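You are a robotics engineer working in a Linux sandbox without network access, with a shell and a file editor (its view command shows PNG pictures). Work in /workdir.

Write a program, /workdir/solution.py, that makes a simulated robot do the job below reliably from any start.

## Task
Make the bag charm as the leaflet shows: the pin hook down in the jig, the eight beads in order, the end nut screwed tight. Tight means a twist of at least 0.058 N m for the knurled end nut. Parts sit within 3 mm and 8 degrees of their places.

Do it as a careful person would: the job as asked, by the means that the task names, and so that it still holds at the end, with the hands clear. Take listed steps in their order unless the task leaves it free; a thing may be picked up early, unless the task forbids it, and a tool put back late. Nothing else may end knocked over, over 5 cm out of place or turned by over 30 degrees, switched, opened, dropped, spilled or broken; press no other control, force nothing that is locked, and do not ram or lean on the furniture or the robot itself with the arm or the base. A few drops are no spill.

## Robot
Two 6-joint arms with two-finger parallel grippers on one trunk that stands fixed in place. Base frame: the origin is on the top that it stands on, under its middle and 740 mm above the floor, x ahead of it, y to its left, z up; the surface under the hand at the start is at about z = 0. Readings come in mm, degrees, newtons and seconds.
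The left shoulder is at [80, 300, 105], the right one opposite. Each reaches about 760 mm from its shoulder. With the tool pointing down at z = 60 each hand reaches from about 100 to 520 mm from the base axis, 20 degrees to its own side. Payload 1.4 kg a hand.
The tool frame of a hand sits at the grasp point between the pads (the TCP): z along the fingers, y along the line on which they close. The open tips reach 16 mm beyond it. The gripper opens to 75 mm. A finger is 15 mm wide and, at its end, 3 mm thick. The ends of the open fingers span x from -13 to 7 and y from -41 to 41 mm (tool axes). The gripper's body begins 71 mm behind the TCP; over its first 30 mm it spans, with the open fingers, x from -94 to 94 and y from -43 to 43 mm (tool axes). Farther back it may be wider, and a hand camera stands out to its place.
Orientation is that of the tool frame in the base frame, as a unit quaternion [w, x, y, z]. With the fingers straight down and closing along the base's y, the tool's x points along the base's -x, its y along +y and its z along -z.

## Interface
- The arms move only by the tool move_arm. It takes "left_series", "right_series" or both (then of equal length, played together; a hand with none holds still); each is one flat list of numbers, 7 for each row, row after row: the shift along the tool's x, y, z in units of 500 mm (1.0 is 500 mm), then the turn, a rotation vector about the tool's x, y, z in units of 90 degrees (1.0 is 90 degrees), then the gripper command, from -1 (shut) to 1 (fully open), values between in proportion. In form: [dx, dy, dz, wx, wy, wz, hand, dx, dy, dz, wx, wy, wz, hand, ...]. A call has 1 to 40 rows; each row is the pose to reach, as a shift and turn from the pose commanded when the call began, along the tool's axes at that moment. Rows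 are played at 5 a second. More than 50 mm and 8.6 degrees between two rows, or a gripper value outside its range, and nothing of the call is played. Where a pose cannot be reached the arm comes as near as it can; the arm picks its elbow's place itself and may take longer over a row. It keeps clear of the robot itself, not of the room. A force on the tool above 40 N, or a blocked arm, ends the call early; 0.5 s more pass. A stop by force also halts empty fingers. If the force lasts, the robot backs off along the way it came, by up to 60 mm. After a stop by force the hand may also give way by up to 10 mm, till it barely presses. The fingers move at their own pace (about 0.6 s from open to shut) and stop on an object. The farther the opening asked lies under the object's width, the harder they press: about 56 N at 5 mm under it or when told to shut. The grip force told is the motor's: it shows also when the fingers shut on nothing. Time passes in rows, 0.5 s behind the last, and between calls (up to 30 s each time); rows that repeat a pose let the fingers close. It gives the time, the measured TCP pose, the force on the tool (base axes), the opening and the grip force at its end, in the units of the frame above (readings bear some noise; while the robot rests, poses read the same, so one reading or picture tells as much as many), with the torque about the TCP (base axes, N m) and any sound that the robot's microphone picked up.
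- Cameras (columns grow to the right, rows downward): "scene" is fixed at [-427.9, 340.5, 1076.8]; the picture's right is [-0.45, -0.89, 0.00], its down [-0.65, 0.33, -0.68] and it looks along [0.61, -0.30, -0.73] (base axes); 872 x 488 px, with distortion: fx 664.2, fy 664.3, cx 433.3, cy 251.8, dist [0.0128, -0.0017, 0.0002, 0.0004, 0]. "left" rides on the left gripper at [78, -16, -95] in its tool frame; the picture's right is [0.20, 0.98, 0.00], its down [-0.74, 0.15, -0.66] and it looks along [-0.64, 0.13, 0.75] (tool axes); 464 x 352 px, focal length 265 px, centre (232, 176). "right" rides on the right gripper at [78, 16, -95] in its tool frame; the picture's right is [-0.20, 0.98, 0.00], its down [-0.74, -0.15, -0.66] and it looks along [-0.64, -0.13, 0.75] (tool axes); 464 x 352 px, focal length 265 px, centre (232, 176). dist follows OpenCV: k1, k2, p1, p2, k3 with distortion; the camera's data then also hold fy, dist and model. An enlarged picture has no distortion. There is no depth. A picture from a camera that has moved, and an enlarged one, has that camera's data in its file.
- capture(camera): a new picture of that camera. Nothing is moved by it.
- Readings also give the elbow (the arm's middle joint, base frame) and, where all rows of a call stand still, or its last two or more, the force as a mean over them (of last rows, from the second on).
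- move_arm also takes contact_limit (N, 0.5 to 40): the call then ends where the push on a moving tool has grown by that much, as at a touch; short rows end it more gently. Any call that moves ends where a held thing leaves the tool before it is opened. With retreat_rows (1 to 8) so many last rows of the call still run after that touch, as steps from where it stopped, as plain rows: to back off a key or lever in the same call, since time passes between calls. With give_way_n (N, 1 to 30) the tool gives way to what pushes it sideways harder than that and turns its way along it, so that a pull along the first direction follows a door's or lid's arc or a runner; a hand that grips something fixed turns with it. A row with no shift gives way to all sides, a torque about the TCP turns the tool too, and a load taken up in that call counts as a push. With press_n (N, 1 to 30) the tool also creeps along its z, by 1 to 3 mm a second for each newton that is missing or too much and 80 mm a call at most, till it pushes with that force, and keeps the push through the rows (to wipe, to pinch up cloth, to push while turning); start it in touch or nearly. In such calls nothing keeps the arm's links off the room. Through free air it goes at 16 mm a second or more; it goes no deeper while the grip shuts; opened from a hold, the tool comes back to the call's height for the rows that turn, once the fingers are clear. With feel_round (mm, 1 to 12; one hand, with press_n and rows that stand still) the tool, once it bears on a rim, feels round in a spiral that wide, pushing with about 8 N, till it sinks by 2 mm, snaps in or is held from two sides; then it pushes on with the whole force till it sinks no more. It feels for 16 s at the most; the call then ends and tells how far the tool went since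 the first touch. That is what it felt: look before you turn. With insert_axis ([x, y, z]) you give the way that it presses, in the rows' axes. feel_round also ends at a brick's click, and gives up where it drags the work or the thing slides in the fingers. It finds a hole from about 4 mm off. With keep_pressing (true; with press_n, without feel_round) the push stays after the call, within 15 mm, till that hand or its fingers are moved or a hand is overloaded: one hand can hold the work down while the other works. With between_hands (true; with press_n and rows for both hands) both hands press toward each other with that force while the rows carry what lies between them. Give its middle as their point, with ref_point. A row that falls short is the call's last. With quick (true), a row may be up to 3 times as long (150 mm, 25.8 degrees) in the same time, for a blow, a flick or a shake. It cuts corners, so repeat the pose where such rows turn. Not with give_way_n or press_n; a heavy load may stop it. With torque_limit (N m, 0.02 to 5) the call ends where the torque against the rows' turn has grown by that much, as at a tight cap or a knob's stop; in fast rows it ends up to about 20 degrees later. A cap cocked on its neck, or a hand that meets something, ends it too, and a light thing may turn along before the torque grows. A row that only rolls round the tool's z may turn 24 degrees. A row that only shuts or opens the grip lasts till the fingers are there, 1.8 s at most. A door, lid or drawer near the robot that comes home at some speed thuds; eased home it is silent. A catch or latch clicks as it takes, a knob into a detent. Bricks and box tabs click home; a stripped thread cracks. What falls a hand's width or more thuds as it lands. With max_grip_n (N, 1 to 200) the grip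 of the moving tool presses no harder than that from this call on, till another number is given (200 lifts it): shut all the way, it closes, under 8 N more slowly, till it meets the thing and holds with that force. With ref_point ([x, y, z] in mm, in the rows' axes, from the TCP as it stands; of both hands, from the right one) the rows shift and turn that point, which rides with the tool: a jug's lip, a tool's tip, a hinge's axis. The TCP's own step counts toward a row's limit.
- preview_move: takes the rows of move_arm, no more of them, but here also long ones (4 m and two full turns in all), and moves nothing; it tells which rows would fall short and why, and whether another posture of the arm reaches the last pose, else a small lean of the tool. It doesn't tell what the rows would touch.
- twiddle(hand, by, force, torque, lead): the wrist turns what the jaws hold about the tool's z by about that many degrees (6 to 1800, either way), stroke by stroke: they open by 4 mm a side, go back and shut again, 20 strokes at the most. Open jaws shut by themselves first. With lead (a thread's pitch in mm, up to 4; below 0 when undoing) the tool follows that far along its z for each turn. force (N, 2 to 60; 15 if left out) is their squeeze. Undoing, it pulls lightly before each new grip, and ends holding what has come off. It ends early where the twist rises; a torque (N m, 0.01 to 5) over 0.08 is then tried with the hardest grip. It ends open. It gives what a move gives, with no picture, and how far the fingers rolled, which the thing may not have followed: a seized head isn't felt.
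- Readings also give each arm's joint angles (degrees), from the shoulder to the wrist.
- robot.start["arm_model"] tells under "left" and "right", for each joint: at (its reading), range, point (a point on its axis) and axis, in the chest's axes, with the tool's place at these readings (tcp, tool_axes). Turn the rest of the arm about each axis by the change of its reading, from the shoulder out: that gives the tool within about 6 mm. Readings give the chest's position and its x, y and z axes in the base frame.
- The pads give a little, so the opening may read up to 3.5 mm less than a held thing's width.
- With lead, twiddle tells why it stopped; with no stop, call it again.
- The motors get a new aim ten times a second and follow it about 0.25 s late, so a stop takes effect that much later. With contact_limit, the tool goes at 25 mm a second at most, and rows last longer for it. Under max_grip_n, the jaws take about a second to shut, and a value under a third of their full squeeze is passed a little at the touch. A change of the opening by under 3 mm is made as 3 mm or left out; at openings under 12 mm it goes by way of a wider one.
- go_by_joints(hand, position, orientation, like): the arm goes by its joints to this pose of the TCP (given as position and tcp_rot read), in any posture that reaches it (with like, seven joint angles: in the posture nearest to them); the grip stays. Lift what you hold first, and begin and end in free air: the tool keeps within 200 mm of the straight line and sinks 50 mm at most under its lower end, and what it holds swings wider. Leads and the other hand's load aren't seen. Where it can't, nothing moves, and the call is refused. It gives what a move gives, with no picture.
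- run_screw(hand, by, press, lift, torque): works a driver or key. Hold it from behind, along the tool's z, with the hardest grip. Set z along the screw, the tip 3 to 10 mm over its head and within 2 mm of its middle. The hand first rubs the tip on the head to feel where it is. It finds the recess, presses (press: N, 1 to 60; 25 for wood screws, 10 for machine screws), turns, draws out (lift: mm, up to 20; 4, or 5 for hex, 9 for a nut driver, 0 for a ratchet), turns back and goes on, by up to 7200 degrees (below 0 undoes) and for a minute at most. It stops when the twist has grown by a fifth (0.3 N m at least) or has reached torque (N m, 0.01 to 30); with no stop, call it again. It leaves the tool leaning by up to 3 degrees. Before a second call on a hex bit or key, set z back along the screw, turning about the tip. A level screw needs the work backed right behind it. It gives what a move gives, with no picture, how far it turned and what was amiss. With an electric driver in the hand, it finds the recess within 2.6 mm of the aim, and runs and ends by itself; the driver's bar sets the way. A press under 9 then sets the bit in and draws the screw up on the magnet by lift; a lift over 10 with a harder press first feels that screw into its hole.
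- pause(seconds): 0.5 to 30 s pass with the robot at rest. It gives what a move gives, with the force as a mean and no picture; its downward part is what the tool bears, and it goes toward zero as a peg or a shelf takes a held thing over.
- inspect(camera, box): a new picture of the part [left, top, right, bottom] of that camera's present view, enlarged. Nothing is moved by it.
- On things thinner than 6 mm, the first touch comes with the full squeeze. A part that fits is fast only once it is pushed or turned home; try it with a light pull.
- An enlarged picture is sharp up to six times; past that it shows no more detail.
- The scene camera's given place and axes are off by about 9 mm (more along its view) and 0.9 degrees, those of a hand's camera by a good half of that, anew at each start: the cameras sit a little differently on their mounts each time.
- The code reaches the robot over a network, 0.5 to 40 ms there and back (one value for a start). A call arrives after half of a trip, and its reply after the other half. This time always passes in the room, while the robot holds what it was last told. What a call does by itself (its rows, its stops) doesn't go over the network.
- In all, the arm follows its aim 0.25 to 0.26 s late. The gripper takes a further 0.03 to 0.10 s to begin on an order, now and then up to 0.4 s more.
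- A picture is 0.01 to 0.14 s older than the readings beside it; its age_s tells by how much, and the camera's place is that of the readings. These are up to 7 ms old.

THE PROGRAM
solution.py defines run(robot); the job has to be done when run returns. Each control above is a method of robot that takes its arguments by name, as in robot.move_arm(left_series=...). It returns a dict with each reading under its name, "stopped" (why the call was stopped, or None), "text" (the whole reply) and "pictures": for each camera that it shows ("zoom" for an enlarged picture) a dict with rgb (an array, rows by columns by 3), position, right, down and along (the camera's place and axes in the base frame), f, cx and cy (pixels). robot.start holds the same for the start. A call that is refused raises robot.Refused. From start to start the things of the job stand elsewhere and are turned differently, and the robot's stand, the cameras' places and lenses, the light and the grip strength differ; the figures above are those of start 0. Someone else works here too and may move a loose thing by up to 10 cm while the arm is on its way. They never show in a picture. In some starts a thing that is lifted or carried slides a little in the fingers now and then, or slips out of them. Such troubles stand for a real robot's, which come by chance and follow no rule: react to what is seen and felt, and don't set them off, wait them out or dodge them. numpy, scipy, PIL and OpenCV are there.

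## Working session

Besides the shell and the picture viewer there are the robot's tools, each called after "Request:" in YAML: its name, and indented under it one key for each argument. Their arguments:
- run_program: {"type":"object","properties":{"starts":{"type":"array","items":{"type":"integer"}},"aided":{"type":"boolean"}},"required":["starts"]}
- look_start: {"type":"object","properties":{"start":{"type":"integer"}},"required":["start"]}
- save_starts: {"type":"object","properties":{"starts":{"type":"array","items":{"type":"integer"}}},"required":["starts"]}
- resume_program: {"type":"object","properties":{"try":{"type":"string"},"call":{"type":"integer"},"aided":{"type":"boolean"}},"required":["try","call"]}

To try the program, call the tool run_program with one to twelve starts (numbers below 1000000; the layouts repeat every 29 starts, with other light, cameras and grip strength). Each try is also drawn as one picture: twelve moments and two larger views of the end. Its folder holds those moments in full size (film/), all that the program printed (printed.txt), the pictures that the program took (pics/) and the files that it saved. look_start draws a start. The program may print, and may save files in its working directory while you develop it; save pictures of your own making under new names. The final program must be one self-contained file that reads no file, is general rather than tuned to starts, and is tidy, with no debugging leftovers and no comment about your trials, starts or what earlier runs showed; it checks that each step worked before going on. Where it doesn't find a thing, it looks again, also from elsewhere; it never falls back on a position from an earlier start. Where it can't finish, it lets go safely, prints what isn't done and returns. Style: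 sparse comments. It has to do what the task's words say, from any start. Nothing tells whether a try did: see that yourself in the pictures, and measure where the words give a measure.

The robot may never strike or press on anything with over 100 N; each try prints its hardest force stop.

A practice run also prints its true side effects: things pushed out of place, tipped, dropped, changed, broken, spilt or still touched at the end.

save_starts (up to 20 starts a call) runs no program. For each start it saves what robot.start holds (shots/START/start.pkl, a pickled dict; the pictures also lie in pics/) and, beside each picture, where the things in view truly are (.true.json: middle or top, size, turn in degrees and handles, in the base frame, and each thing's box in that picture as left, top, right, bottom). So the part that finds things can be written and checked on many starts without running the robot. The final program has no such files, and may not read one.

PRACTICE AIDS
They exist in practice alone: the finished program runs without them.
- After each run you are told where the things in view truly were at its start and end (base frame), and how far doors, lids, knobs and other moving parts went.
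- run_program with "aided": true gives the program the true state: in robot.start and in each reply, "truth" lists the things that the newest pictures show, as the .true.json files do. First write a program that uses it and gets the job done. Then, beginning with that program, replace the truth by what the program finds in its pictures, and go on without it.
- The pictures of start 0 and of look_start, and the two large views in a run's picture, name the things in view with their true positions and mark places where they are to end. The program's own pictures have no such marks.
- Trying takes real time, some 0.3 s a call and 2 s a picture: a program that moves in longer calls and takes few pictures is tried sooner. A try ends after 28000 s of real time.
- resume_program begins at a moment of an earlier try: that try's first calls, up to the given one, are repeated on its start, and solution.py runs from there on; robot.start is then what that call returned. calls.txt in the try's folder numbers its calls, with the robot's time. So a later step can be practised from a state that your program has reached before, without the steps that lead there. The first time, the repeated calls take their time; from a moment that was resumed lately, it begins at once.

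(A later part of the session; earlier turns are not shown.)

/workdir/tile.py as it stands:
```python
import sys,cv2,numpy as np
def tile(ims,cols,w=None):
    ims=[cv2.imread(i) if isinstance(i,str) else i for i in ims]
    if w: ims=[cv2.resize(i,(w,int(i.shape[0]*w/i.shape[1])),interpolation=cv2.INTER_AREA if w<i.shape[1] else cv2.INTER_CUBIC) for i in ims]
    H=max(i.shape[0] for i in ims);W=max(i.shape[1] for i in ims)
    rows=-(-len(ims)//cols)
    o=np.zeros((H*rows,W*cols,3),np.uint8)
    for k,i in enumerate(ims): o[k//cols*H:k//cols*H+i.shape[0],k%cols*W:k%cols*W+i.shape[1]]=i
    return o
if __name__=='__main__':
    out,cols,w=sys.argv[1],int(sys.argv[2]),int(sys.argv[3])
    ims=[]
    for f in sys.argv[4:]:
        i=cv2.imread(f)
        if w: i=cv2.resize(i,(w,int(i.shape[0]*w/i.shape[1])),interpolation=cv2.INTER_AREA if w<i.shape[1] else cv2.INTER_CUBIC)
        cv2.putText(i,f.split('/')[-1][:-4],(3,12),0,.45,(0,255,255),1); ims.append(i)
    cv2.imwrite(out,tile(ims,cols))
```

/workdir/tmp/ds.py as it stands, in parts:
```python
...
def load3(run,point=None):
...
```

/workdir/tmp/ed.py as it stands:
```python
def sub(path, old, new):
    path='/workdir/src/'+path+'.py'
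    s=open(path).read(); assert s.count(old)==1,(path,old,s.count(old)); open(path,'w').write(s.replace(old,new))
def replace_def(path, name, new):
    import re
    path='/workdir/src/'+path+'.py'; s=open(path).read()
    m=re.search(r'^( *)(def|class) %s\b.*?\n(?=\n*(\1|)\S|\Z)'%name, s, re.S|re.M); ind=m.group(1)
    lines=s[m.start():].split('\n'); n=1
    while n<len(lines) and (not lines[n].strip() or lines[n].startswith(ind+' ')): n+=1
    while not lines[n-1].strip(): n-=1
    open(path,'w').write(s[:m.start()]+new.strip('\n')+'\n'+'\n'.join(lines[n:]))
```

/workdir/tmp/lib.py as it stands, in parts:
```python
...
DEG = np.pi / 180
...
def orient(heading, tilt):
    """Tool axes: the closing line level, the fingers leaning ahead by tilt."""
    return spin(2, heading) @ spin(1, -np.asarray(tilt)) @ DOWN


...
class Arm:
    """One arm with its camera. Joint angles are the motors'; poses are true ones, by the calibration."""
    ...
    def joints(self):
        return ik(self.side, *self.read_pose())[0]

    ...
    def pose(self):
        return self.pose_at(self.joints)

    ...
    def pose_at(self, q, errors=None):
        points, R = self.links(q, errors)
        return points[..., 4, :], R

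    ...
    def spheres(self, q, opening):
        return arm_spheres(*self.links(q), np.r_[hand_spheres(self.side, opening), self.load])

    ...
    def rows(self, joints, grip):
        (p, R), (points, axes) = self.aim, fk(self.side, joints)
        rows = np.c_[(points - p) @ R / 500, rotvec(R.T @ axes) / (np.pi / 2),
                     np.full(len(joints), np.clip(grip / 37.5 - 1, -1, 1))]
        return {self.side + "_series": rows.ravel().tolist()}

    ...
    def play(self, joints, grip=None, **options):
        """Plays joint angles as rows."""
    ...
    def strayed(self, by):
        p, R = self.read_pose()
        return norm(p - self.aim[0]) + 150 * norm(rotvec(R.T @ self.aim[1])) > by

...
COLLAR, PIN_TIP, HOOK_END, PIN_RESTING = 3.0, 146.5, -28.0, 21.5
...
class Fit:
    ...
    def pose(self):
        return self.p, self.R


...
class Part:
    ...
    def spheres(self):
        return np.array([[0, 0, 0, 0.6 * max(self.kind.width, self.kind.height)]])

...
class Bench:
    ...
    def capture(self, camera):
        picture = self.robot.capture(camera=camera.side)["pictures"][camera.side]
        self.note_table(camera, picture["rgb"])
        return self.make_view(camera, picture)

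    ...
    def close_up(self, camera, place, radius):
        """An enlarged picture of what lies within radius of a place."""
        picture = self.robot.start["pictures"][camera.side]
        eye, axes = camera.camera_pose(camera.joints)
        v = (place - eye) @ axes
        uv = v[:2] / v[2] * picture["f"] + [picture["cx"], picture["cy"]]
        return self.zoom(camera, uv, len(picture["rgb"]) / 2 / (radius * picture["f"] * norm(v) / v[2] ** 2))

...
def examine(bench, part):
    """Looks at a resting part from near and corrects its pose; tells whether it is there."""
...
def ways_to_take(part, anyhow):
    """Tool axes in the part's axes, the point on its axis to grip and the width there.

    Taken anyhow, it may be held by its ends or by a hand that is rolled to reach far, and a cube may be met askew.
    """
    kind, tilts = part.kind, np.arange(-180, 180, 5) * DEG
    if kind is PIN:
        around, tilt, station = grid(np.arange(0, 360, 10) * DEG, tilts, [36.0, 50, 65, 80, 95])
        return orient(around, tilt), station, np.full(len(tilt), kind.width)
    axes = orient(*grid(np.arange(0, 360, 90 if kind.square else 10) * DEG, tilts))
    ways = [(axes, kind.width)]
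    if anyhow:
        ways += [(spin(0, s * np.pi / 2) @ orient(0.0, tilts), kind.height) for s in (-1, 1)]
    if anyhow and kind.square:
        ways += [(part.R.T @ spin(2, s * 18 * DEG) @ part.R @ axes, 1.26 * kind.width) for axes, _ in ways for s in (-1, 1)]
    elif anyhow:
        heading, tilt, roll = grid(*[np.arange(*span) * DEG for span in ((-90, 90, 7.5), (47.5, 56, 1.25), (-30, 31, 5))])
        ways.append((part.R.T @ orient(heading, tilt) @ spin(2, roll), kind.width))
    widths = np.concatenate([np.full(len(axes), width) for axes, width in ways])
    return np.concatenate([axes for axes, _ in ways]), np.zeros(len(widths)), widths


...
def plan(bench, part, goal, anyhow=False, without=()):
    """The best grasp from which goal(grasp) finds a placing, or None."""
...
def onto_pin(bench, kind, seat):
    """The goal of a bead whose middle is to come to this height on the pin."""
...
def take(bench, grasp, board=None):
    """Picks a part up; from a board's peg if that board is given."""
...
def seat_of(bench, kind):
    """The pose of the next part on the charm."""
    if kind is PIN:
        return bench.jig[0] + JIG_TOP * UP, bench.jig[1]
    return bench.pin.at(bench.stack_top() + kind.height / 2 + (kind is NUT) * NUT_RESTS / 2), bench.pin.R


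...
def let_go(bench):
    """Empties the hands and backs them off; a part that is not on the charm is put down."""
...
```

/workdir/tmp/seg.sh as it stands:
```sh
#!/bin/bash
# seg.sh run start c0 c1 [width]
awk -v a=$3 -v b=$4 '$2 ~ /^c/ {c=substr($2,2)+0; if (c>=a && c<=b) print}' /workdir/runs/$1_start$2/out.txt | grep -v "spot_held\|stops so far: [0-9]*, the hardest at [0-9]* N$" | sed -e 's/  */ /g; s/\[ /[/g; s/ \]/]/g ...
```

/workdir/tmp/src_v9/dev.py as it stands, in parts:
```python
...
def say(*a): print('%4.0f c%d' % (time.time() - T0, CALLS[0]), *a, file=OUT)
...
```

View /workdir/tmp/o.png

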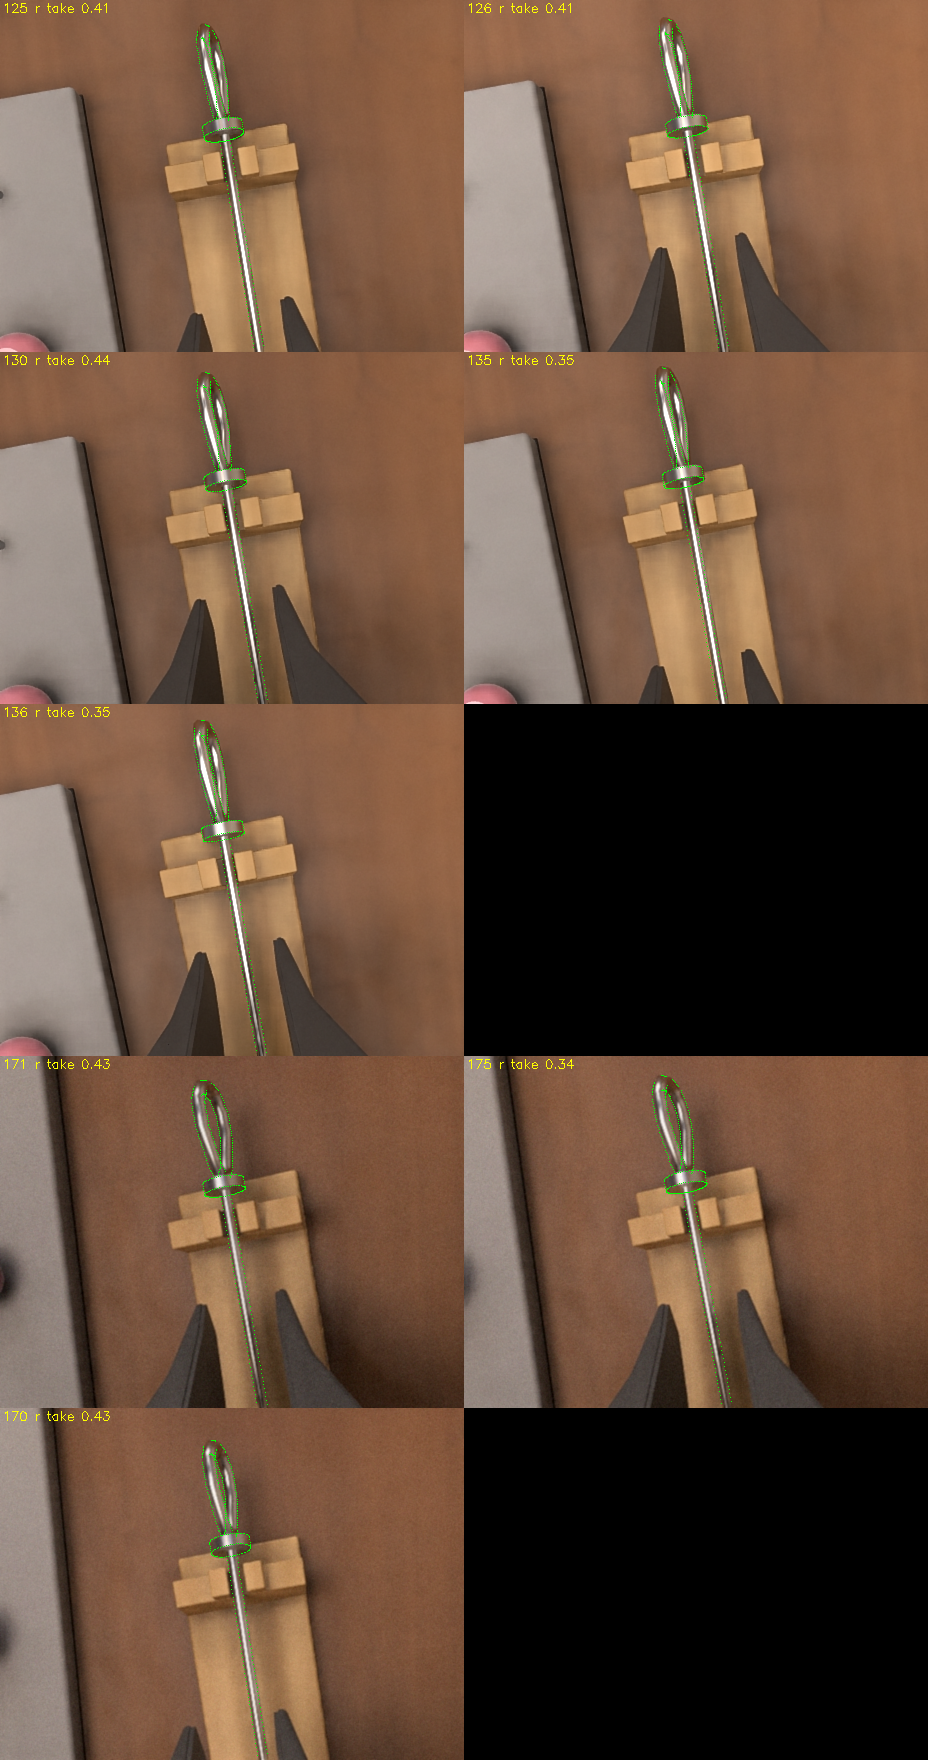

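```bash
cd /workdir; for r in runs/0{29,30,32,43,44,45,46}_start*; do echo "$(basename $r) $(grep -m3 -B1 -E 'take\(grasp.*open(19|12|8)\)' $r/out.txt | grep -E 'shut|take' | sed 's/^ *[0-9]* c[0-9]* *//' | tr -s ' ' | cut -c1-90 | tr '\n' ';')"; done; grep -n "REST\b\|^REST\|PIN_RESTING" src/shapes.py
```

```text
029_start117 shut right 25 -> 2.3;take(grasp(right hp[28. 0. 29.6] axis[-0.82 0. -0.57] open19)) -> None;
029_start121 shut right 25 -> 2.3;take(grasp(right hp[28. 0. 29.6] axis[-0.82 0. -0.57] open19)) -> None;
029_start124 shut right 25 -> 2.6;take(grasp(right hp[28. 0. 29.6] axis[-0.82 0. -0.57] open19)) -> None;
029_start125 shut right 25 -> 2.3;take(grasp(right hp[28. 0. 29.6] axis[-0.82 0. -0.57] open19)) -> None;
029_start133 shut right 25 -> 2.2;take(grasp(right hp[31.1 0. 24.2] axis[-0.91 0. -0.42] open19)) -> None;
029_start140 shut right 25 -> 2.4;take(grasp(right hp[31.1 0. 26.2] axis[-0.91 0. -0.42] open19)) -> None;
030_start146 shut right 25 -> 2.3;take(grasp(right hp[28. 0. 29.6] axis[-0.82 0. -0.57] open19)) -> None;
030_start153 shut right 25 -> 2.3;take(grasp(right hp[29.7 0. 27. ] axis[-0.87 0. -0.5 ] open19)) -> None;
030_start157 shut right 25 -> 2.4;take(grasp(right hp[29.7 0. 27. ] axis[-0.87 0. -0.5 ] open19)) -> None;
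030_start161 shut right 25 -> 2.4;take(grasp(right hp[29.7 0. 27. ] axis[-0.87 0. -0.5 ] open19)) -> None;
030_start170 shut left 25 -> 2.2;take(grasp(left hp[32.3 0. 21.3] axis[-0.94 0. -0.34] open19)) -> None;shut left 25 -> 2.2;take(grasp(left hp[32.3 0. 21.3] axis[-0.94 0. -0.34] open19)) -> None;
030_start173 shut right 25 -> 2.4;take(grasp(right hp[28. 0. 29.6] axis[-0.82 0. -0.57] open19)) -> None;
032_start176 shut right 25 -> 8.5;take(grasp(right hp[28. 0. 29.6] axis[-0.82 0. -0.57] open19)) TROUBLE the fingers did not;shut right 25 -> 2.4;take(grasp(right hp[28. 0. 29.6] axis[-0.82 0. -0.57] open19)) -> None;
032_start178 shut left 25 -> 2.3;take(grasp(left hp[47.8 0. 23.9] axis[-0.97 0. -0.26] open19)) -> None;
032_start180 shut right 25 -> 2.2;take(grasp(right hp[31.1 0. 24.2] axis[-0.91 0. -0.42] open19)) -> None;
032_start181 shut right 25 -> 2.4;take(grasp(right hp[29.7 0. 27. ] axis[-0.87 0. -0.5 ] open19)) -> None;
032_start182 shut right 25 -> 2.4;take(grasp(right hp[28. 0. 29.6] axis[-0.82 0. -0.57] open19)) -> None;shut right 25 -> 2.2;take(grasp(right hp[29.7 0. 27. ] axis[-0.87 0. -0.5 ] open19)) -> None;
032_start186 shut right 25 -> 2.3;take(grasp(right hp[29.7 0. 27. ] axis[-0.87 0. -0.5 ] open19)) -> None;
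043_start203 shut right 25 -> 2.0;take(grasp(right hp[34.5 0. 9. ] axis[-1. 0. -0.] open19) None) -> None;shut right 25 -> 2.2;take(grasp(right hp[-35. 0. 14.] axis[ 1. 0. -0.] open19) None) -> None;shut right 25 -> 2.2;take(grasp(right hp[-35. 0. 14.] axis[ 1. 0. -0.] open19) None) -> None;
043_start206 shut right 25 -> 2.4;take(grasp(right hp[28. 0. 29.6] axis[-0.82 0. -0.57] open19)) -> None;
043_start213 shut right 25 -> 2.2;take(grasp(right hp[28. 0. 29.6] axis[-0.82 0. -0.57] open19)) -> None;
043_start216 shut right 25 -> 2.2;take(grasp(right hp[29.7 0. 27. ] axis[-0.87 0. -0.5 ] open19)) -> None;
043_start217 shut right 25 -> 2.4;take(grasp(right hp[29.7 0. 27. ] axis[-0.87 0. -0.5 ] open19)) -> None;
043_start221 shut right 25 -> 2.2;take(grasp(right hp[31.1 0. 24.2] axis[-0.91 0. -0.42] open19)) -> None;
044_start207 shut left 25 -> 2.2;take(grasp(left hp[47.8 0. 23.9] axis[-0.97 0. -0.26] open19)) -> None;
044_start211 shut right 25 -> 2.3;take(grasp(right hp[29.7 0. 27. ] axis[-0.87 0. -0.5 ] open19)) -> None;shut right 25 -> 2.3;take(grasp(right hp[28. 0. 29.6] axis[-0.82 0. -0.57] open19)) -> None;
044_start223 shut right 25 -> 2.3;take(grasp(right hp[29.7 0. 27. ] axis[-0.87 0. -0.5 ] open19)) -> None;
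044_start224 shut right 25 -> 2.7;take(grasp(right hp[28. 0. 29.6] axis[-0.82 0. -0.57] open19)) -> None;
044_start225 shut right 25 -> 2.3;take(grasp(right hp[28. 0. 29.6] axis[-0.82 0. -0.57] open19)) -> None;
044_start226 shut right 25 -> 2.2;take(grasp(right hp[29.7 0. 27. ] axis[-0.87 0. -0.5 ] open19)) -> None;
045_start204 shut right 25 -> 2.6;take(grasp(right hp[28. 0. 29.6] axis[-0.82 0. -0.57] open19)) -> None;
045_start208 shut right 25 -> 2.3;take(grasp(right hp[29.7 0. 27. ] axis[-0.87 0. -0.5 ] open19)) -> None;
045_start212 shut right 25 -> 2.3;take(grasp(right hp[29.7 0. 27. ] axis[-0.87 0. -0.5 ] open19)) -> None;
045_start214 shut right 25 -> 1.9;take(grasp(right hp[35.4 0. 7.9] axis[-1. 0. 0.09] open19) None) -> None;shut right 25 -> 2.2;take(grasp(right hp[32.3 0. 26.3] axis[-0.94 0. -0.34] open19)) -> None;
045_start227 shut right 25 -> 2.3;take(grasp(right hp[31.1 0. 26.2] axis[-0.91 0. -0.42] open19)) -> None;
045_start230 shut right 25 -> 2.4;take(grasp(right hp[41.8 0. 34. ] axis[-0.87 0. -0.5 ] open19)) -> None;
046_start237 shut right 25 -> 8.5;take(grasp(right hp[28. 0. 29.6] axis[-0.82 0. -0.57] open19)) TROUBLE the fingers did not;shut right 25 -> 2.3;take(grasp(right hp[28. 0. 29.6] axis[-0.82 0. -0.57] open19)) -> None;
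046_start241 shut right 25 -> 8.3;take(grasp(right hp[28. 0. 29.6] axis[-0.82 0. -0.57] open19)) TROUBLE the fingers did not;take(grasp(right hp[28. 0. 29.6] axis[-0.82 0. -0.57] open19)) TROUBLE stopped in row 1 (r;take(grasp(right hp[29.7 0. 27. ] axis[-0.87 0. -0.5 ] open19)) -> None;
046_start243 shut right 25 -> 2.0;take(grasp(right hp[35. 0. 4.7] axis[-0.98 0. 0.17] open19) None) -> None;shut right 25 -> 2.3;take(grasp(right hp[32.3 0. 26.3] axis[-0.94 0. -0.34] open19)) -> None;
046_start252 shut right 25 -> 2.3;take(grasp(right hp[29.7 0. 27. ] axis[-0.87 0. -0.5 ] open19)) -> None;
046_start256 shut right 25 -> 2.4;take(grasp(right hp[31.1 0. 26.2] axis[-0.91 0. -0.42] open19)) -> None;
046_start259 shut right 25 -> 2.3;take(grasp(right hp[41.8 0. 34. ] axis[-0.87 0. -0.5 ] open19)) -> None;
174:REST = block(*REST_HALF, REST_TOP, 2.5)
178:COLLAR, PIN_TIP, HOOK_END, PIN_RESTING = 3.0, 146.5, -28.0, 21.5
```

```bash
cd /workdir; PYTHONPATH=tmp python - <<'EOF'
from ed import *
sub('plan','''        return orient(around, tilt), station, np.full(len(tilt), kind.width)
''','''        axes = orient(around, tilt)
        short = ((np.array([[HOOK_END], [PIN_TIP]]) - station) * axes[:, 2, 2]).min(0) > -56     # of the fingers' roots
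        return axes[short], station[short], np.full(short.sum(), kind.width)
''')
EOF
tmp/seg.sh 046 243 282 345 230 | grep -vE "park|TRUTH|checkpoint|let_go|recover|stance|straighten|STEP"; echo ...; tmp/seg.sh 046 243 445 660 200 | grep -E "go |take|plan|STRAY|refit|restage"
```

```text
 413 c282 go right [351.5 -19.4 171.7] err [0.8 0.4 -0.6] F [2.0, 1.5, 2.2] open 15.7
 413 c282 lower(grasp(right hp[1.4 -0.7 10.4] axis[-0.5 0. -0.86] open33) ([354.64 -16.75 184.05],[354.64 -16.75 162.05]) arr) -> True
 414 c283 beside_pin(grasp(right hp[1.4 -0.7 10.4] axis[-0.5 0. -0.86] open33)) -> False
 418 c284 go right [351.5 -19.4 108.2] err [0.1 -0.3 1.3] F [0.2, 1.0, 1.0] open 15.7
 420 c288 confirm(teal@[354.6 -16.7 55.5] z[0. -0. 1.]) -> fit([354.8 -16.5 55.3] z[-0. -0. 1.] s0.62 e54 sh1.00)
 424 c292 examine(white@[696.9 -60.6 19.] z[0. 0. 1.]) -> True
 424 c292 plan(white@[700.4 -56.8 9.] z[-0. -0. 1.]) -> grasp(right hp[-0.5 0. 11.] axis[-0.71 0. -0.71] open36)
 426 c295 refit(white@[700.4 -56.8 9.] z[-0. -0. 1.] (v149)) -> None
 428 c298 go right [682.5 -61.6 27.] err [1.2 0.7 4.1] F [-8.6, -3.2, -0.3] open 36.0
 428 c299 refit(white@[700.3 -55.9 9.] z[-0. -0. 1.] (v149,v150)) -> None
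 429 c300 STRAYED right 31.6 mm 4.0 deg rows 3 [22.26 68.02 27.09 30.74 4.29 3.01] [22.28 70.29 27.01 32.57 4.49 3.11]
 430 c301 take(grasp(right hp[-0.5 0. 11.] axis[-0.71 0. -0.71] open36)) TROUBLE the arm is blocked
 430 c301 MISHAP thread the arm is blocked
 443 c312 examine(white@[703.8 -55.6 9.6] z[-0. -0. 1.]) -> True
 443 c312 plan(white@[700.5 -58. 9.] z[-0. -0. 1.]) -> grasp(right hp[-0.5 0. 11.] axis[-0.71 0. -0.71] open36)
 446 c315 refit(white@[700.5 -58. 9.] z[-0. -0. 1.] (v154)) -> None
 448 c318 go right [682.4 -62.1 27.] err [0.4 0.4 3.] F [-5.7, -2.7, -0.7] open 36.0
 448 c319 refit(white@[700.1 -56.1 9.] z[-0. -0. 1.] (v154,v155)) -> None
 449 c320 STRAYED right 30.6 mm 4.0 deg rows 3 [22.04 67.44 28.83 29.48 3.59 2.61] [22.08 69.29 29.26 31.22 3.45 2.65]
 449 c321 take(grasp(right hp[-0.5 0. 11.] axis[-0.71 0. -0.71] open36)) TROUBLE the arm is blocked
 449 c321 MISHAP thread the arm is blocked
 461 c331 examine(white@[8.8 -91.1 9.] z[-0. -0. 1.]) -> True
 461 c331 plan(white@[12. -91.5 9.] z[-0. 0. 1.]) -> grasp(right hp[-0.5 0. 11.] axis[-0.64 0. -0.77] open36)
 468 c334 refit(white@[12. -91.5 9.] z[-0. 0. 1.] (v159)) -> None
 469 c337 go right [7.3 -97.1 28.6] err [-0.3 0.5 0.5] F [1.3, -0.2, -1.0] open 35.6
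 470 c338 refit(white@[10. -80.2 9.] z[0. -0. 1.] (v159,v160)) -> None
 471 c341 go right [6.8 -96.7 20.8] err [0.8 -1.5 -0.7] F [2.6, -4.2, 9.0] open 35.5
 472 c342 shut right 25 -> 19.3
 474 c344 take(grasp(right hp[-0.5 0. 11.] axis[-0.64 0. -0.77] open36)) -> None
 483 c345 carry(grasp(right hp[1.4 -3.7 10.] axis[-0.65 0.01 -0.76] open36)) -> (arr,[354.64 -16.75 87.55])
...
 601 c446 go right [343.8 -23.9 104.2] err [0.4 0.7 2.] F [-0.2, -0.3, 0.8] open 24.7
 608 c455 plan(white@[701.2 -57. 9.] z[-0. -0. 1.]) -> grasp(right hp[-0.5 0. 11.] axis[-0.71 0. -0.71] open36)
 611 c458 refit(white@[701.2 -57. 9.] z[-0. -0. 1.] (v195)) -> None
 612 c459 go right [684.1 -67.9 27.] err [0.2 0.2 0.4] F [-8.2, -3.2, -0.8] open 35.6
 612 c460 refit(white@[700.6 -59.1 9.] z[-0. -0. 1.] (v195,v196)) -> None
 613 c461 STRAYED right 32.4 mm 4.5 deg rows 3 [20.38 67.71 27.68 30.42 -4.36 -5.62] [20.54 71.54 24.36 34.37 -4.21 -5.39]
 613 c462 take(grasp(right hp[-0.5 0. 11.] axis[-0.71 0. -0.71] open36)) TROUBLE the arm is blocked
 637 c479 go right [338.4 -21.8 178.8] err [0.5 -0.1 -0.1] F [-0.8, 0.3, 1.4] open 35.8
 638 c482 go right [339.1 -22.8 179.1] err [0.3 0.2 -0.4] F [0.0, 0.7, -0.8] open 35.8
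 648 c485 go right [350.7 -22.5 179.9] err [0.6 0.5 0.4] F [-1.3, 0.6, 0.4] open 2.3
 656 c495 plan(white@[699.1 -58.4 9.] z[-0. -0. 1.]) -> grasp(right hp[-0.5 0. 11.] axis[-0.71 0. -0.71] open36)
 659 c498 refit(white@[699.1 -58.4 9.] z[-0. -0. 1.] (v205)) -> None
 661 c501 go right [683.1 -62.1 26.7] err [-0.2 0.2 -1.1] F [-5.1, -2.7, -1.4] open 35.6
 661 c502 refit(white@[700.8 -55.8 8.6] z[-0. -0. 1.] (v205,v206)) -> None
 661 c503 STRAYED right 31.8 mm 3.9 deg rows 3 [21.85 67.37 27.99 30.55 2.21 1.2] [21.99 69.19 28.94 31.64 2.81 1.28]
 662 c504 take(grasp(right hp[-0.5 0. 11.] axis[-0.71 0. -0.71] open36)) TROUBLE the arm is blocked
 673 c514 plan(white@[699.5 -58.6 9.] z[-0. -0. 1.]) -> grasp(right hp[-0.5 0. 11.] axis[-0.71 0. -0.71] open36)
 676 c517 refit(white@[699.5 -58.6 9.] z[-0. -0. 1.] (v210)) -> None
 679 c520 go right [684.2 -66. 26.6] err [-1.2 0.1 -3.1] F [5.0, 1.2, 0.2] open 35.6
 680 c521 refit(white@[701.2 -57.9 8.6] z[-0. -0. 1.] (v210,v211)) -> None
 680 c522 STRAYED right 30.3 mm 3.9 deg rows 3 [20.88 69.18 24.52 32.08 -2.15 -3.59] [20.95 69.82 27.3 32.55 -2.09 -3.33]
 681 c523 take(grasp(right hp[-0.5 0. 11.] axis[-0.71 0. -0.71] open36)) TROUBLE the arm is blocked
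 692 c533 plan(white@[700.2 -58.3 9.] z[-0. -0. 1.]) -> grasp(right hp[-0.5 0. 11.] axis[-0.71 0. -0.71] open36)
 695 c536 refit(white@[700.2 -58.3 9.] z[-0. -0. 1.] (v215)) -> None
 697 c539 go right [681.4 -63.5 27.] err [-0.9 0.2 -0.9] F [-3.5, -0.3, -0.1] open 36.4
 697 c540 refit(white@[699. -57. 9.] z[-0. -0. 1.] (v215,v216)) -> None
 698 c541 STRAYED right 30.2 mm 3.4 deg rows 3 [21.93 66.49 29.68 29.89 2.2 0.91] [21.8 68.17 30.87 30.4 2.38 0.79]
 698 c542 take(grasp(right hp[-0.5 0. 11.] axis[-0.71 0. -0.71] open36)) TROUBLE the arm is blocked
 711 c552 plan(white@[699.1 -56.1 9.] z[-0. -0. 1.]) -> grasp(right hp[-0.5 0. 11.] axis[-0.71 0. -0.71] open36)
 714 c555 refit(white@[699.1 -56.1 9.] z[-0. -0. 1.] (v220)) -> None
 716 c558 go right [685.2 -67.2 26.7] err [-1.9 -0.4 -2.7] F [-1.0, -0.5, -0.9] open 35.6
 716 c559 refit(white@[701.7 -58.4 8.6] z[-0. -0. 1.] (v220,v221)) -> None
 717 c560 STRAYED right 28.7 mm 3.6 deg rows 3 [20.19 67.46 27.89 30.43 -4.68 -5.8] [20.17 70.36 26.21 32.83 -4.68 -5.82]
 717 c561 take(grasp(right hp[-0.5 0. 11.] axis[-0.71 0. -0.71] open36)) TROUBLE the arm is blocked
 730 c571 plan(white@[701.2 -57. 9.] z[-0. -0. 1.]) -> grasp(right hp[-0.5 0. 11.] axis[-0.71 0. -0.71] open36)
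 733 c574 refit(white@[701.2 -57. 9.] z[-0. -0. 1.] (v225)) -> None
 735 c577 go right [681. -59.5 27.] err [0.8 0.1 1.3] F [6.3, 2.9, -0.3] open 35.6
 735 c578 refit(white@[699.4 -55.9 9.] z[-0. -0. 1.] (v225,v226)) -> None
 735 c578 take(grasp(right hp[-0.5 0. 11.] axis[-0.71 0. -0.71] open36)) TROUBLE a pose is out of reach
 747 c588 plan(white@[700.1 -58.2 9.] z[-0. 0. 1.]) -> grasp(right hp[-0.5 0. 11.] axis[-0.71 0. -0.71] open36)
 750 c591 refit(white@[700.1 -58.2 9.] z[-0. 0. 1.] (v230)) -> None
 751 c594 go right [684.8 -69.3 27.] err [-1.1 -0.7 -2.3] F [-8.0, -2.5, -1.5] open 35.8
 752 c595 refit(white@[700.8 -59.5 9.] z[-0. -0. 1.] (v230,v231)) -> None
 752 c595 take(grasp(right hp[-0.5 0. 11.] axis[-0.71 0. -0.71] open36)) TROUBLE a pose is out of reach
 764 c605 plan(white@[699.4 -60.1 9.] z[-0. -0. 1.]) -> grasp(right hp[-0.5 0. 11.] axis[-0.71 0. -0.71] open36)
 766 c608 refit(white@[699.4 -60.1 9.] z[-0. -0. 1.] (v235)) -> None
 768 c611 go right [683.9 -65. 26.5] err [1.8 1. 4.4] F [-8.6, -3.1, -0.5] open 35.8
 769 c612 refit(white@[701.5 -58.4 8.5] z[-0. -0. 1.] (v235,v236)) -> None
 769 c613 STRAYED right 24.2 mm 3.2 deg rows 3 [21.5 67.05 30.39 29.06 1.33 0.05] [21.5 68.4 30.92 30.39 1.66 0.08]
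 770 c614 take(grasp(right hp[-0.5 0. 11.] axis[-0.71 0. -0.71] open36)) TROUBLE the arm is blocked
 782 c624 plan(white@[704.4 -58.4 9.] z[-0. -0. 1.]) -> None
 786 c624 plan(white@[704.4 -58.4 9.] z[-0. -0. 1.]) -> grasp(right hp[0.2 0. 12.5] axis[-0.73 0.06 -0.68] open36)
 790 c627 refit(white@[704.4 -58.4 9.] z[-0. -0. 1.] (v240)) -> None
 791 c630 go right [681.7 -63.6 26.7] err [0.7 0.7 1.8] F [5.2, 1.8, -0.4] open 35.5
 792 c631 refit(white@[700.2 -55.9 8.] z[-0. -0. 1.] (v240,v241)) -> None
 792 c632 go right [693. -59.7 17.7] err [0.3 -0.2 -0.1] F [-10.6, -4.7, -0.9] open 35.5
 796 c635 take(grasp(right hp[0.2 0. 12.5] axis[-0.73 0.06 -0.68] open36) None) -> None
 801 c638 go right [331.4 -146.3 19.5] err [0.2 0.2 0.2] F [-0.7, -0.9, 2.0] open 18.5
 802 c641 restage(white@[704.4 -58.4 9.] z[-0. -0. 1.]) -> None
 809 c644 plan(white@[339.6 -138.7 9.] z[-0. 0. 1.]) -> grasp(right hp[-0.5 0. 11.] axis[-0.5 0. -0.87] open36)
 814 c647 refit(white@[339.6 -138.7 9.] z[-0. 0. 1.] (v243)) -> None
 816 c650 go right [329.6 -145.9 31.3] err [0.8 0.2 0.7] F [-3.4, -1.8, -0.8] open 36.0
 816 c651 refit(white@[340.5 -138.1 9.] z[-0. -0. 1.] (v243,v244)) -> None
 818 c654 go right [335.2 -142.3 18.7] err [-0.5 -0.7 -0.1] F [-2.7, -2.1, 3.3] open 36.0
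 821 c657 take(grasp(right hp[-0.5 0. 11.] axis[-0.5 0. -0.87] open36)) -> None
 824 c659 go right [349.4 -18.5 210.2] err [-0.2 -0.1 0.1] F [3.6, 4.3, 2.6] open 19.1
```

```bash
cd /workdir/tmp; export OMP_NUM_THREADS=1 OPENBLAS_NUM_THREADS=1; cat > t69.py <<'EOF'
from ds import *
b,V=load3('046_243','thread3'); arm=b.arms['right']
print((arm.errors[:6]/DEG).round(1))
def show(n,q):
    p,R=arm.pose_at(np.array(q)*DEG); c,r=arm.spheres(np.array(q)*DEG,36); low=c[:,2]-r; i=np.argsort(low+100*(r<5))[:2]
    print(n,p.round(1),'tilt %.1f'%(np.arccos(-R[2,2])/DEG),'lowest',[(c[k].round(0).tolist(),r[k]) for k in i])
for n in (149,150,195,196,210,211,240,241): show('view%d'%n,V[n].joints/DEG)
for a,c in (([22.26,68.02,27.09,30.74,4.29,3.01],[22.28,70.29,27.01,32.57,4.49,3.11]),([20.38,67.71,27.68,30.42,-4.36,-5.62],[20.54,71.54,24.36,34.37,-4.21,-5.39]),([20.88,69.18,24.52,32.08,-2.15,-3.59],[20.95,69.82,27.3,32.55,-2.09,-3.33])):
    show('read',a); show('aim ',c)
EOF
python t69.py; sed -n '296,303p;629,634p' ../runs/046_start243/calls.txt | cut -c1-400
```

```text
[ 0.2  0.  -0.3  5.6 -1.1  0.6]
view149 [658.2 -69.2  52.5] tilt 45.1 lowest [([526.0, -94.0, 66.0], np.float64(17.0)), ([638.0, -50.0, 63.0], np.float64(6.0))]
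view150 [683.7 -61.   31. ] tilt 45.1 lowest [([551.0, -86.0, 44.0], np.float64(17.0)), ([678.0, -88.0, 42.0], np.float64(6.0))]
view195 [663.7 -78.3  52.7] tilt 45.1 lowest [([538.0, -127.0, 66.0], np.float64(17.0)), ([640.0, -64.0, 63.0], np.float64(6.0))]
view196 [684.5 -68.   27.2] tilt 45.4 lowest [([558.0, -116.0, 40.0], np.float64(17.0)), ([684.0, -96.0, 38.0], np.float64(6.0))]
view210 [659.9 -76.9  52.9] tilt 45.0 lowest [([532.0, -120.0, 66.0], np.float64(17.0)), ([658.0, -104.0, 63.0], np.float64(6.0))]
view211 [683.  -66.   23.2] tilt 44.5 lowest [([555.0, -108.0, 38.0], np.float64(17.0)), ([661.0, -50.0, 34.0], np.float64(6.0))]
view240 [662.8 -76.5  52.2] tilt 47.6 lowest [([531.0, -105.0, 61.0], np.float64(17.0)), ([658.0, -104.0, 61.0], np.float64(6.0))]
view241 [682.2 -63.   28.3] tilt 47.4 lowest [([550.0, -91.0, 37.0], np.float64(17.0)), ([677.0, -91.0, 37.0], np.float64(6.0))]
read [703.2 -54.   44.2] tilt 48.7 lowest [([570.0, -79.0, 49.0], np.float64(17.0)), ([697.0, -81.0, 54.0], np.float64(6.0))]
aim  [695.1 -57.7  14.6] tilt 44.7 lowest [([563.0, -82.0, 29.0], np.float64(17.0)), ([690.0, -85.0, 25.0], np.float64(6.0))]
read [704.3 -57.6  44.6] tilt 48.9 lowest [([578.0, -106.0, 49.0], np.float64(17.0)), ([681.0, -43.0, 54.0], np.float64(6.0))]
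aim  [695.3 -59.4  14.6] tilt 44.4 lowest [([569.0, -107.0, 29.0], np.float64(17.0)), ([695.0, -87.0, 25.0], np.float64(6.0))]
read [705.2 -56.1  45.5] tilt 48.8 lowest [([577.0, -99.0, 50.0], np.float64(17.0)), ([682.0, -40.0, 55.0], np.float64(6.0))]
aim  [695.4 -59.1  18. ] tilt 44.9 lowest [([567.0, -101.0, 32.0], np.float64(17.0)), ([694.0, -87.0, 29.0], np.float64(6.0))]
296 324.1 s move_arm
297 325.1 s move_arm
298 326.0 s move_arm
299 326.0 s inspect
300 327.1 s move_arm
301 328.3 s move_arm
302 328.3 s preview_move
303 329.6 s move_arm
629 779.4 s move_arm
630 780.3 s move_arm
631 780.3 s inspect
632 781.5 s move_arm
633 783.4 s move_arm
634 783.4 s preview_move
```

```bash
cd /workdir; cat > src/exp18.py <<'EOF'
def experiment(b):
    arm=b.arms['right']; play=Arm.play
    def verbose(self,joints,*a,**k):
        try: play(self,joints,*a,**k)
        finally:
            if self is arm and self.pose[0][0]>640:
                r=self.reading; say('   PLAY',len(joints),'aim',self.aim[0].round(1),(joints[-1]/DEG).round(1),'read',r['right_position'],r['right_joint angles'],'F',r['right_force'],'T',r['right_torque'],'elbow',r['right_elbow'],'true',self.pose[0].round(1))
                if self.strayed(25):
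                    say(r['text']); b.close_up(b.scene,self.pose[0]-[80,0,0],200); b.capture(arm)
                    for _ in range(2):
                        r=b.robot.pause(seconds=1.0); say('   PAUSE',r['right_position'],r['right_joint angles'],r['right_force'])
                    say(b.robot.preview_move(**arm.rows(np.array([arm.aimed_joints]*2),arm.grip))['text'])
    Arm.play=verbose
    for _ in range(2):
        part=[p for p in b.parts if p.kind.name=='white' and p.p[0]>600][0]
        examine(b,part); seat=seat_of(b,part.kind)[0]
        grasp=plan(b,part,onto_pin(b,part.kind,(seat-b.pin.p)[2]+1))
        try: take(b,grasp); return
        except Trouble as e: say('T',e); let_go(b); arm.refused=[]
EOF
python tmp/resume.py 046_243 thread3 src/full.py src/exp18.py
```

```text
046_start243 call 289
```

Request:
resume_program:
  try: "046_start243"
  call: 289
  aided: true

```text
start 243: the program ran to its end; ended at 351 s after 38 calls; force stops 0; side effects: none; picture: runs/050_start243/film.png
truly, at the start (base frame, mm): charm pin middle [546.0, 113.0, 22.0], turned 79.0 degrees; gold disc bead middle [269.0, 100.0, 5.0], turned 39.0 degrees; teal barrel bead middle [312.0, -113.0, 10.0], turned -106.0 degrees; white round bead middle [6.0, -94.0, 9.0], turned -153.0 degrees; large orange bead middle [692.0, 38.0, 12.0], turned 165.0 degrees; white round bead middle [695.0, -63.0, 9.0], turned 175.0 degrees; purple cube bead middle [338.0, 91.0, 9.0], turned -41.0 degrees; teal barrel bead middle [407.0, 94.0, 10.0], turned 12.0 degrees; gold disc bead middle [286.0, -14.0, 7.0], turned 142.0 degrees; knurled end nut middle [437.0, -85.0, 8.0], turned -79.0 degrees; leaflet middle [439.0, 336.0, 133.0], turned -16.0 degrees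; pin rest middle [550.0, 112.0, 13.0], turned -11.0 degrees; pink round bead middle [540.0, 35.0, 19.0], turned 0.0 degrees; bead board middle [540.0, 5.0, 8.0], turned 0.0 degrees; bead board middle [160.0, 5.0, 8.0], turned 0.0 degrees; black barrel bead middle [160.0, -25.0, 20.0], turned 0.0 degrees
truly, at the end (base frame, mm): charm pin middle [350.0, -20.0, 93.0], turned 0.0 degrees; gold disc bead middle [349.0, -20.0, 42.0], turned 25.0 degrees; teal barrel bead middle [349.0, -19.0, 56.0], turned -103.0 degrees; white round bead middle [6.0, -94.0, 9.0], turned -153.0 degrees; large orange bead middle [692.0, 38.0, 12.0], turned 165.0 degrees; white round bead middle [695.0, -63.0, 9.0], turned 175.0 degrees; purple cube bead middle [338.0, 91.0, 9.0], turned -41.0 degrees; teal barrel bead middle [407.0, 94.0, 10.0], turned 12.0 degrees; gold disc bead middle [286.0, -14.0, 7.0], turned 142.0 degrees; knurled end nut middle [437.0, -85.0, 8.0], turned -79.0 degrees; bead board middle [540.0, 5.0, 8.0], turned 0.0 degrees; pink round bead middle [540.0, 35.0, 19.0], turned 0.0 degrees; pin rest middle [550.0, 112.0, 13.0], turned -11.0 degrees; leaflet middle [439.0, 336.0, 133.0], turned -16.0 degrees; bead board middle [160.0, 5.0, 8.0], turned 0.0 degrees; black barrel bead middle [160.0, -25.0, 20.0], turned 0.0 degrees
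```

```bash
cd /workdir; cut -c1-330 runs/050_start243/out.txt | head -70
```

```text
 189 c292  examine(white@[696.9 -60.6  19. ] z[0. 0. 1.]) -> True
 190 c292  plan(white@[702.  -56.7   9. ] z[-0. -0.  1.]) -> grasp(right hp[-0.5  0.  11. ] axis[-0.71  0.   -0.71] open36)
 192 c294    PLAY 5 aim [654.6 -68.1  71.4] [21.9 52.3 53.4 23.8  2.3  0.8] read [654.0, -67.8, 72.7] [21.9, 52.1, 0.0, 53.5, 23.9, 92.3, 0.6] F [-10.0, -4.1, 0.0] T [-0.03, 0.05, 0.02] elbow [271.9, -215.0, 267.0] true [660.7 -71.5  53.1]
 192 c295   refit(white@[702.  -56.7   9. ] z[-0. -0.  1.] (v1)) -> None
 193 c296    PLAY 4 aim [675.2 -59.7  45.7] [21.9 61.  42.8 25.7  2.4  1.3] read [675.8, -59.0, 47.4] [22.0, 60.7, 0.0, 43.3, 25.0, 92.7, 0.8] F [4.1, 1.2, 0.1] T [-0.04, 0.03, 0.05] elbow [291.8, -206.0, 234.0] true [682.4 -62.7  27.3]
 194 c297    PLAY 2 aim [674.1 -60.1  45.3] [21.8 61.2 42.3 26.5  2.3  1.4] read [674.8, -60.6, 46.9] [21.8, 61.2, 0.0, 42.1, 26.6, 92.5, 1.1] F [7.9, 3.0, 0.5] T [-0.04, 0.04, 0.02] elbow [293.1, -207.0, 232.1] true [681.2 -64.4  27. ]
 194 c298    PLAY 2 aim [673.9 -58.9  45.4] [21.9 60.8 43.2 25.6  2.3  1.3] read [674.0, -60.5, 43.2] [21.8, 61.2, 0.0, 42.8, 26.1, 92.3, 1.3] F [9.3, 3.4, 0.0] T [-0.04, 0.03, 0.03] elbow [293.1, -207.0, 232.1] true [680.3 -64.3  23.4]
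 194 c298       go right [681.1 -63.2  27. ] err [-0.8 -1.1 -3.6] F [9.3, 3.4, 0.0] open 36.0
 194 c299   refit(white@[698.7 -56.7   9. ] z[-0. -0.  1.] (v1,v2)) -> None
 195 c300    STRAYED right 25.9 mm 3.3 deg rows 3 [21.85 66.68 29.83 29.29  2.48  1.17] [21.85 68.46 29.9  30.72  2.35  0.85]
 195 c300    PLAY 3 aim [689.2 -54.4  40.1] [21.8 68.5 29.9 30.7  2.4  0.9] read [695.1, -52.1, 65.2] [21.8, 66.5, 0.0, 30.3, 29.0, 92.4, 1.1] F [-10.8, -4.9, 15.8] T [0.15, 0.39, 0.16] elbow [303.1, -203.2, 211.1] true [702.3 -55.4  43.8]
 195 c300 time: 327.3
left_position: [327.6, 149.1, 223.9]
left_tcp_rot: [0.291, 0.62, 0.656, -0.317]
left_force: [0.8, -0.2, -0.1]
left_torque: [0.02, 0.03, 0.0]
left_opening: 75.1
left_finger_force: 0.0
left_joint angles: [10.3, -0.3, 0.0, 88.8, 80.0, 39.9, -71.2]
left_elbow: [78.9, 297.0, 369.0]
right_position: [695.1, -52.1, 65.2]
right_tcp_rot: [0.45, -0.15, 0.877, 0.072]
right_force: [-10.8, -4.9, 15.8]
right_torque: [0.15, 0.39, 0.16]
right_opening: 35.8
right_finger_force: 0.0
right_joint angles: [21.8, 66.5, 0.0, 30.3, 29.0, 92.4, 1.1]
right_elbow: [303.1, -203.2, 211.1]
right joints allow a turn about the tool's z of: [120.0, -120.0]
chest position: [0.0, -0.0, 105.0]
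chest axes: [[1.0, 0.0, 0.0003], [0.0, 1.0, 0.0], [-0.0003, 0.0, 1.0]]
 197 c303    PAUSE [690.2, -53.4, 44.1] [21.9, 68.0, 0.0, 30.4, 30.0, 92.4, 1.1] [-9.4, -4.1, -0.8]
 197 c304    PAUSE [690.3, -53.3, 44.1] [21.9, 68.0, 0.0, 30.4, 30.0, 92.4, 1.1] [-8.6, -3.9, -0.5]
 198 c305 every row is in reach
 199 c306    STRAYED right 12.8 mm 2.1 deg rows 3 [21.93 61.83 42.69 27.24  2.45  1.27] [21.94 60.81 43.22 25.63  2.3   1.33]
 199 c306    PLAY 3 aim [673.9 -58.9  45.4] [21.9 60.8 43.2 25.6  2.3  1.3] read [669.7, -61.1, 33.5] [22.0, 61.9, 0.0, 42.7, 27.2, 92.5, 1.2] F [10.8, 5.2, -0.3] T [-0.01, 0.08, 0.02] elbow [294.1, -205.0, 230.0] true [675.7 -65.2  14.2]
 199 c306  take(grasp(right hp[-0.5  0.  11. ] axis[-0.71  0.   -0.71] open36)) TROUBLE the arm is blocked
 199 c306 T the arm is blocked
 200 c308    PLAY 4 aim [657.2 -65.   62.8] [22.  53.8 52.5 23.4  2.3  1.4] read [659.0, -65.4, 63.9] [21.9, 54.0, 0.0, 52.0, 23.5, 92.5, 1.3] F [10.2, 3.3, -0.7] T [0.01, 0.0, 0.0] elbow [276.9, -213.1, 260.0] true [665.7 -69.1  44.2]
 200 c308  let_go() -> None
 202 c311  examine(white@[703.2 -57.   10.2] z[-0. -0.  1.]) -> True
 202 c311  plan(white@[703.  -58.6   9. ] z[-0. -0.  1.]) -> grasp(right hp[-0.5  0.  11. ] axis[-0.71  0.   -0.71] open36)
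 204 c313    PLAY 5 aim [657.1 -73.6  71.2] [20.4 52.4 53.1 24.1 -2.2 -3.6] read [657.4, -73.5, 72.2] [20.5, 52.4, 0.0, 53.0, 24.1, 87.9, -3.8] F [8.2, 3.1, 0.8] T [-0.05, 0.05, 0.08] elbow [275.0, -219.9, 265.8] true [663.9 -77.   52.7]
 205 c314   refit(white@[703.  -58.6   9. ] z[-0. -0.  1.] (v6)) -> None
 205 c315    PLAY 4 aim [677.8 -61.8  46. ] [20.8 62.  40.9 26.8 -1.9 -3. ] read [677.8, -62.2, 48.0] [20.8, 61.7, 0.0, 41.1, 26.7, 88.2, -3.2] F [-2.5, 0.0, -1.0] T [-0.04, 0.02, 0.01] elbow [295.9, -210.0, 230.2] true [684.1 -65.9  28.1]
 206 c316    PLAY 2 aim [678.1 -61.3  44.9] [20.9 62.2 40.7 26.8 -1.8 -3. ] read [679.1, -61.4, 47.3] [20.8, 62.1, 0.0, 40.5, 26.8, 88.2, -3.2] F [-6.1, -2.4, -0.6] T [-0.01, 0.0, -0.03] elbow [297.0, -209.9, 229.1] true [685.4 -65.1  27.4]
 206 c317    PLAY 2 aim [677.1 -61.7  44.5] [20.8 61.9 41.3 26.6 -2.  -3.2] read [678.0, -61.6, 44.7] [20.9, 62.1, 0.0, 40.7, 26.8, 88.2, -3.2] F [4.1, 1.2, 1.0] T [-0.02, 0.02, -0.01] elbow [297.0, -210.1, 228.0] true [684.3 -65.3  24.9]
 206 c317       go right [684.4 -65.4  27. ] err [-0.1  0.1 -2.2] F [4.1, 1.2, 1.0] open 36.0
 207 c318   refit(white@[701.4 -57.5   9. ] z[-0. -0.  1.] (v6,v7)) -> None
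 207 c319    STRAYED right 28.9 mm 3.8 deg rows 3 [20.95 67.99 27.28 30.61 -1.89 -3.12] [21.06 69.58 28.04 32.02 -1.85 -3.03]
 207 c319    PLAY 3 aim [689.  -54.5  37. ] [21.1 69.6 28.  32.  -1.9 -3. ] read [696.9, -52.8, 64.8] [21.0, 68.3, 0.0, 26.7, 30.9, 88.2, -3.1] F [-8.3, -5.1, 17.3] T [0.09, 0.41, 0.17] elbow [308.1, -205.0, 202.8] true [703.9 -56.1  43.5]
 207 c319 time: 345.1
left_position: [327.6, 149.1, 223.9]
left_tcp_rot: [0.29, 0.62, 0.656, -0.318]
left_force: [1.1, -0.9, 0.1]
left_torque: [0.02, -0.05, 0.0]
left_opening: 75.1
left_finger_force: 0.0
left_joint angles: [10.3, -0.3, 0.0, 88.8, 80.0, 39.9, -71.2]
left_elbow: [78.9, 297.0, 369.0]
right_position: [696.9, -52.8, 64.8]
right_tcp_rot: [0.447, -0.193, 0.869, 0.085]
right_force: [-8.3, -5.1, 17.3]
right_torque: [0.09, 0.41, 0.17]
right_opening: 35.8
right_finger_force: 0.1
right_joint angles: [21.0, 68.3, 0.0, 26.7, 30.9, 88.2, -3.1]
right_elbow: [308.1, -205.0, 202.8]
right joints allow a turn about the tool's z of: [120.0, -110.0]
chest position: [0.0, -0.0, 105.0]
```

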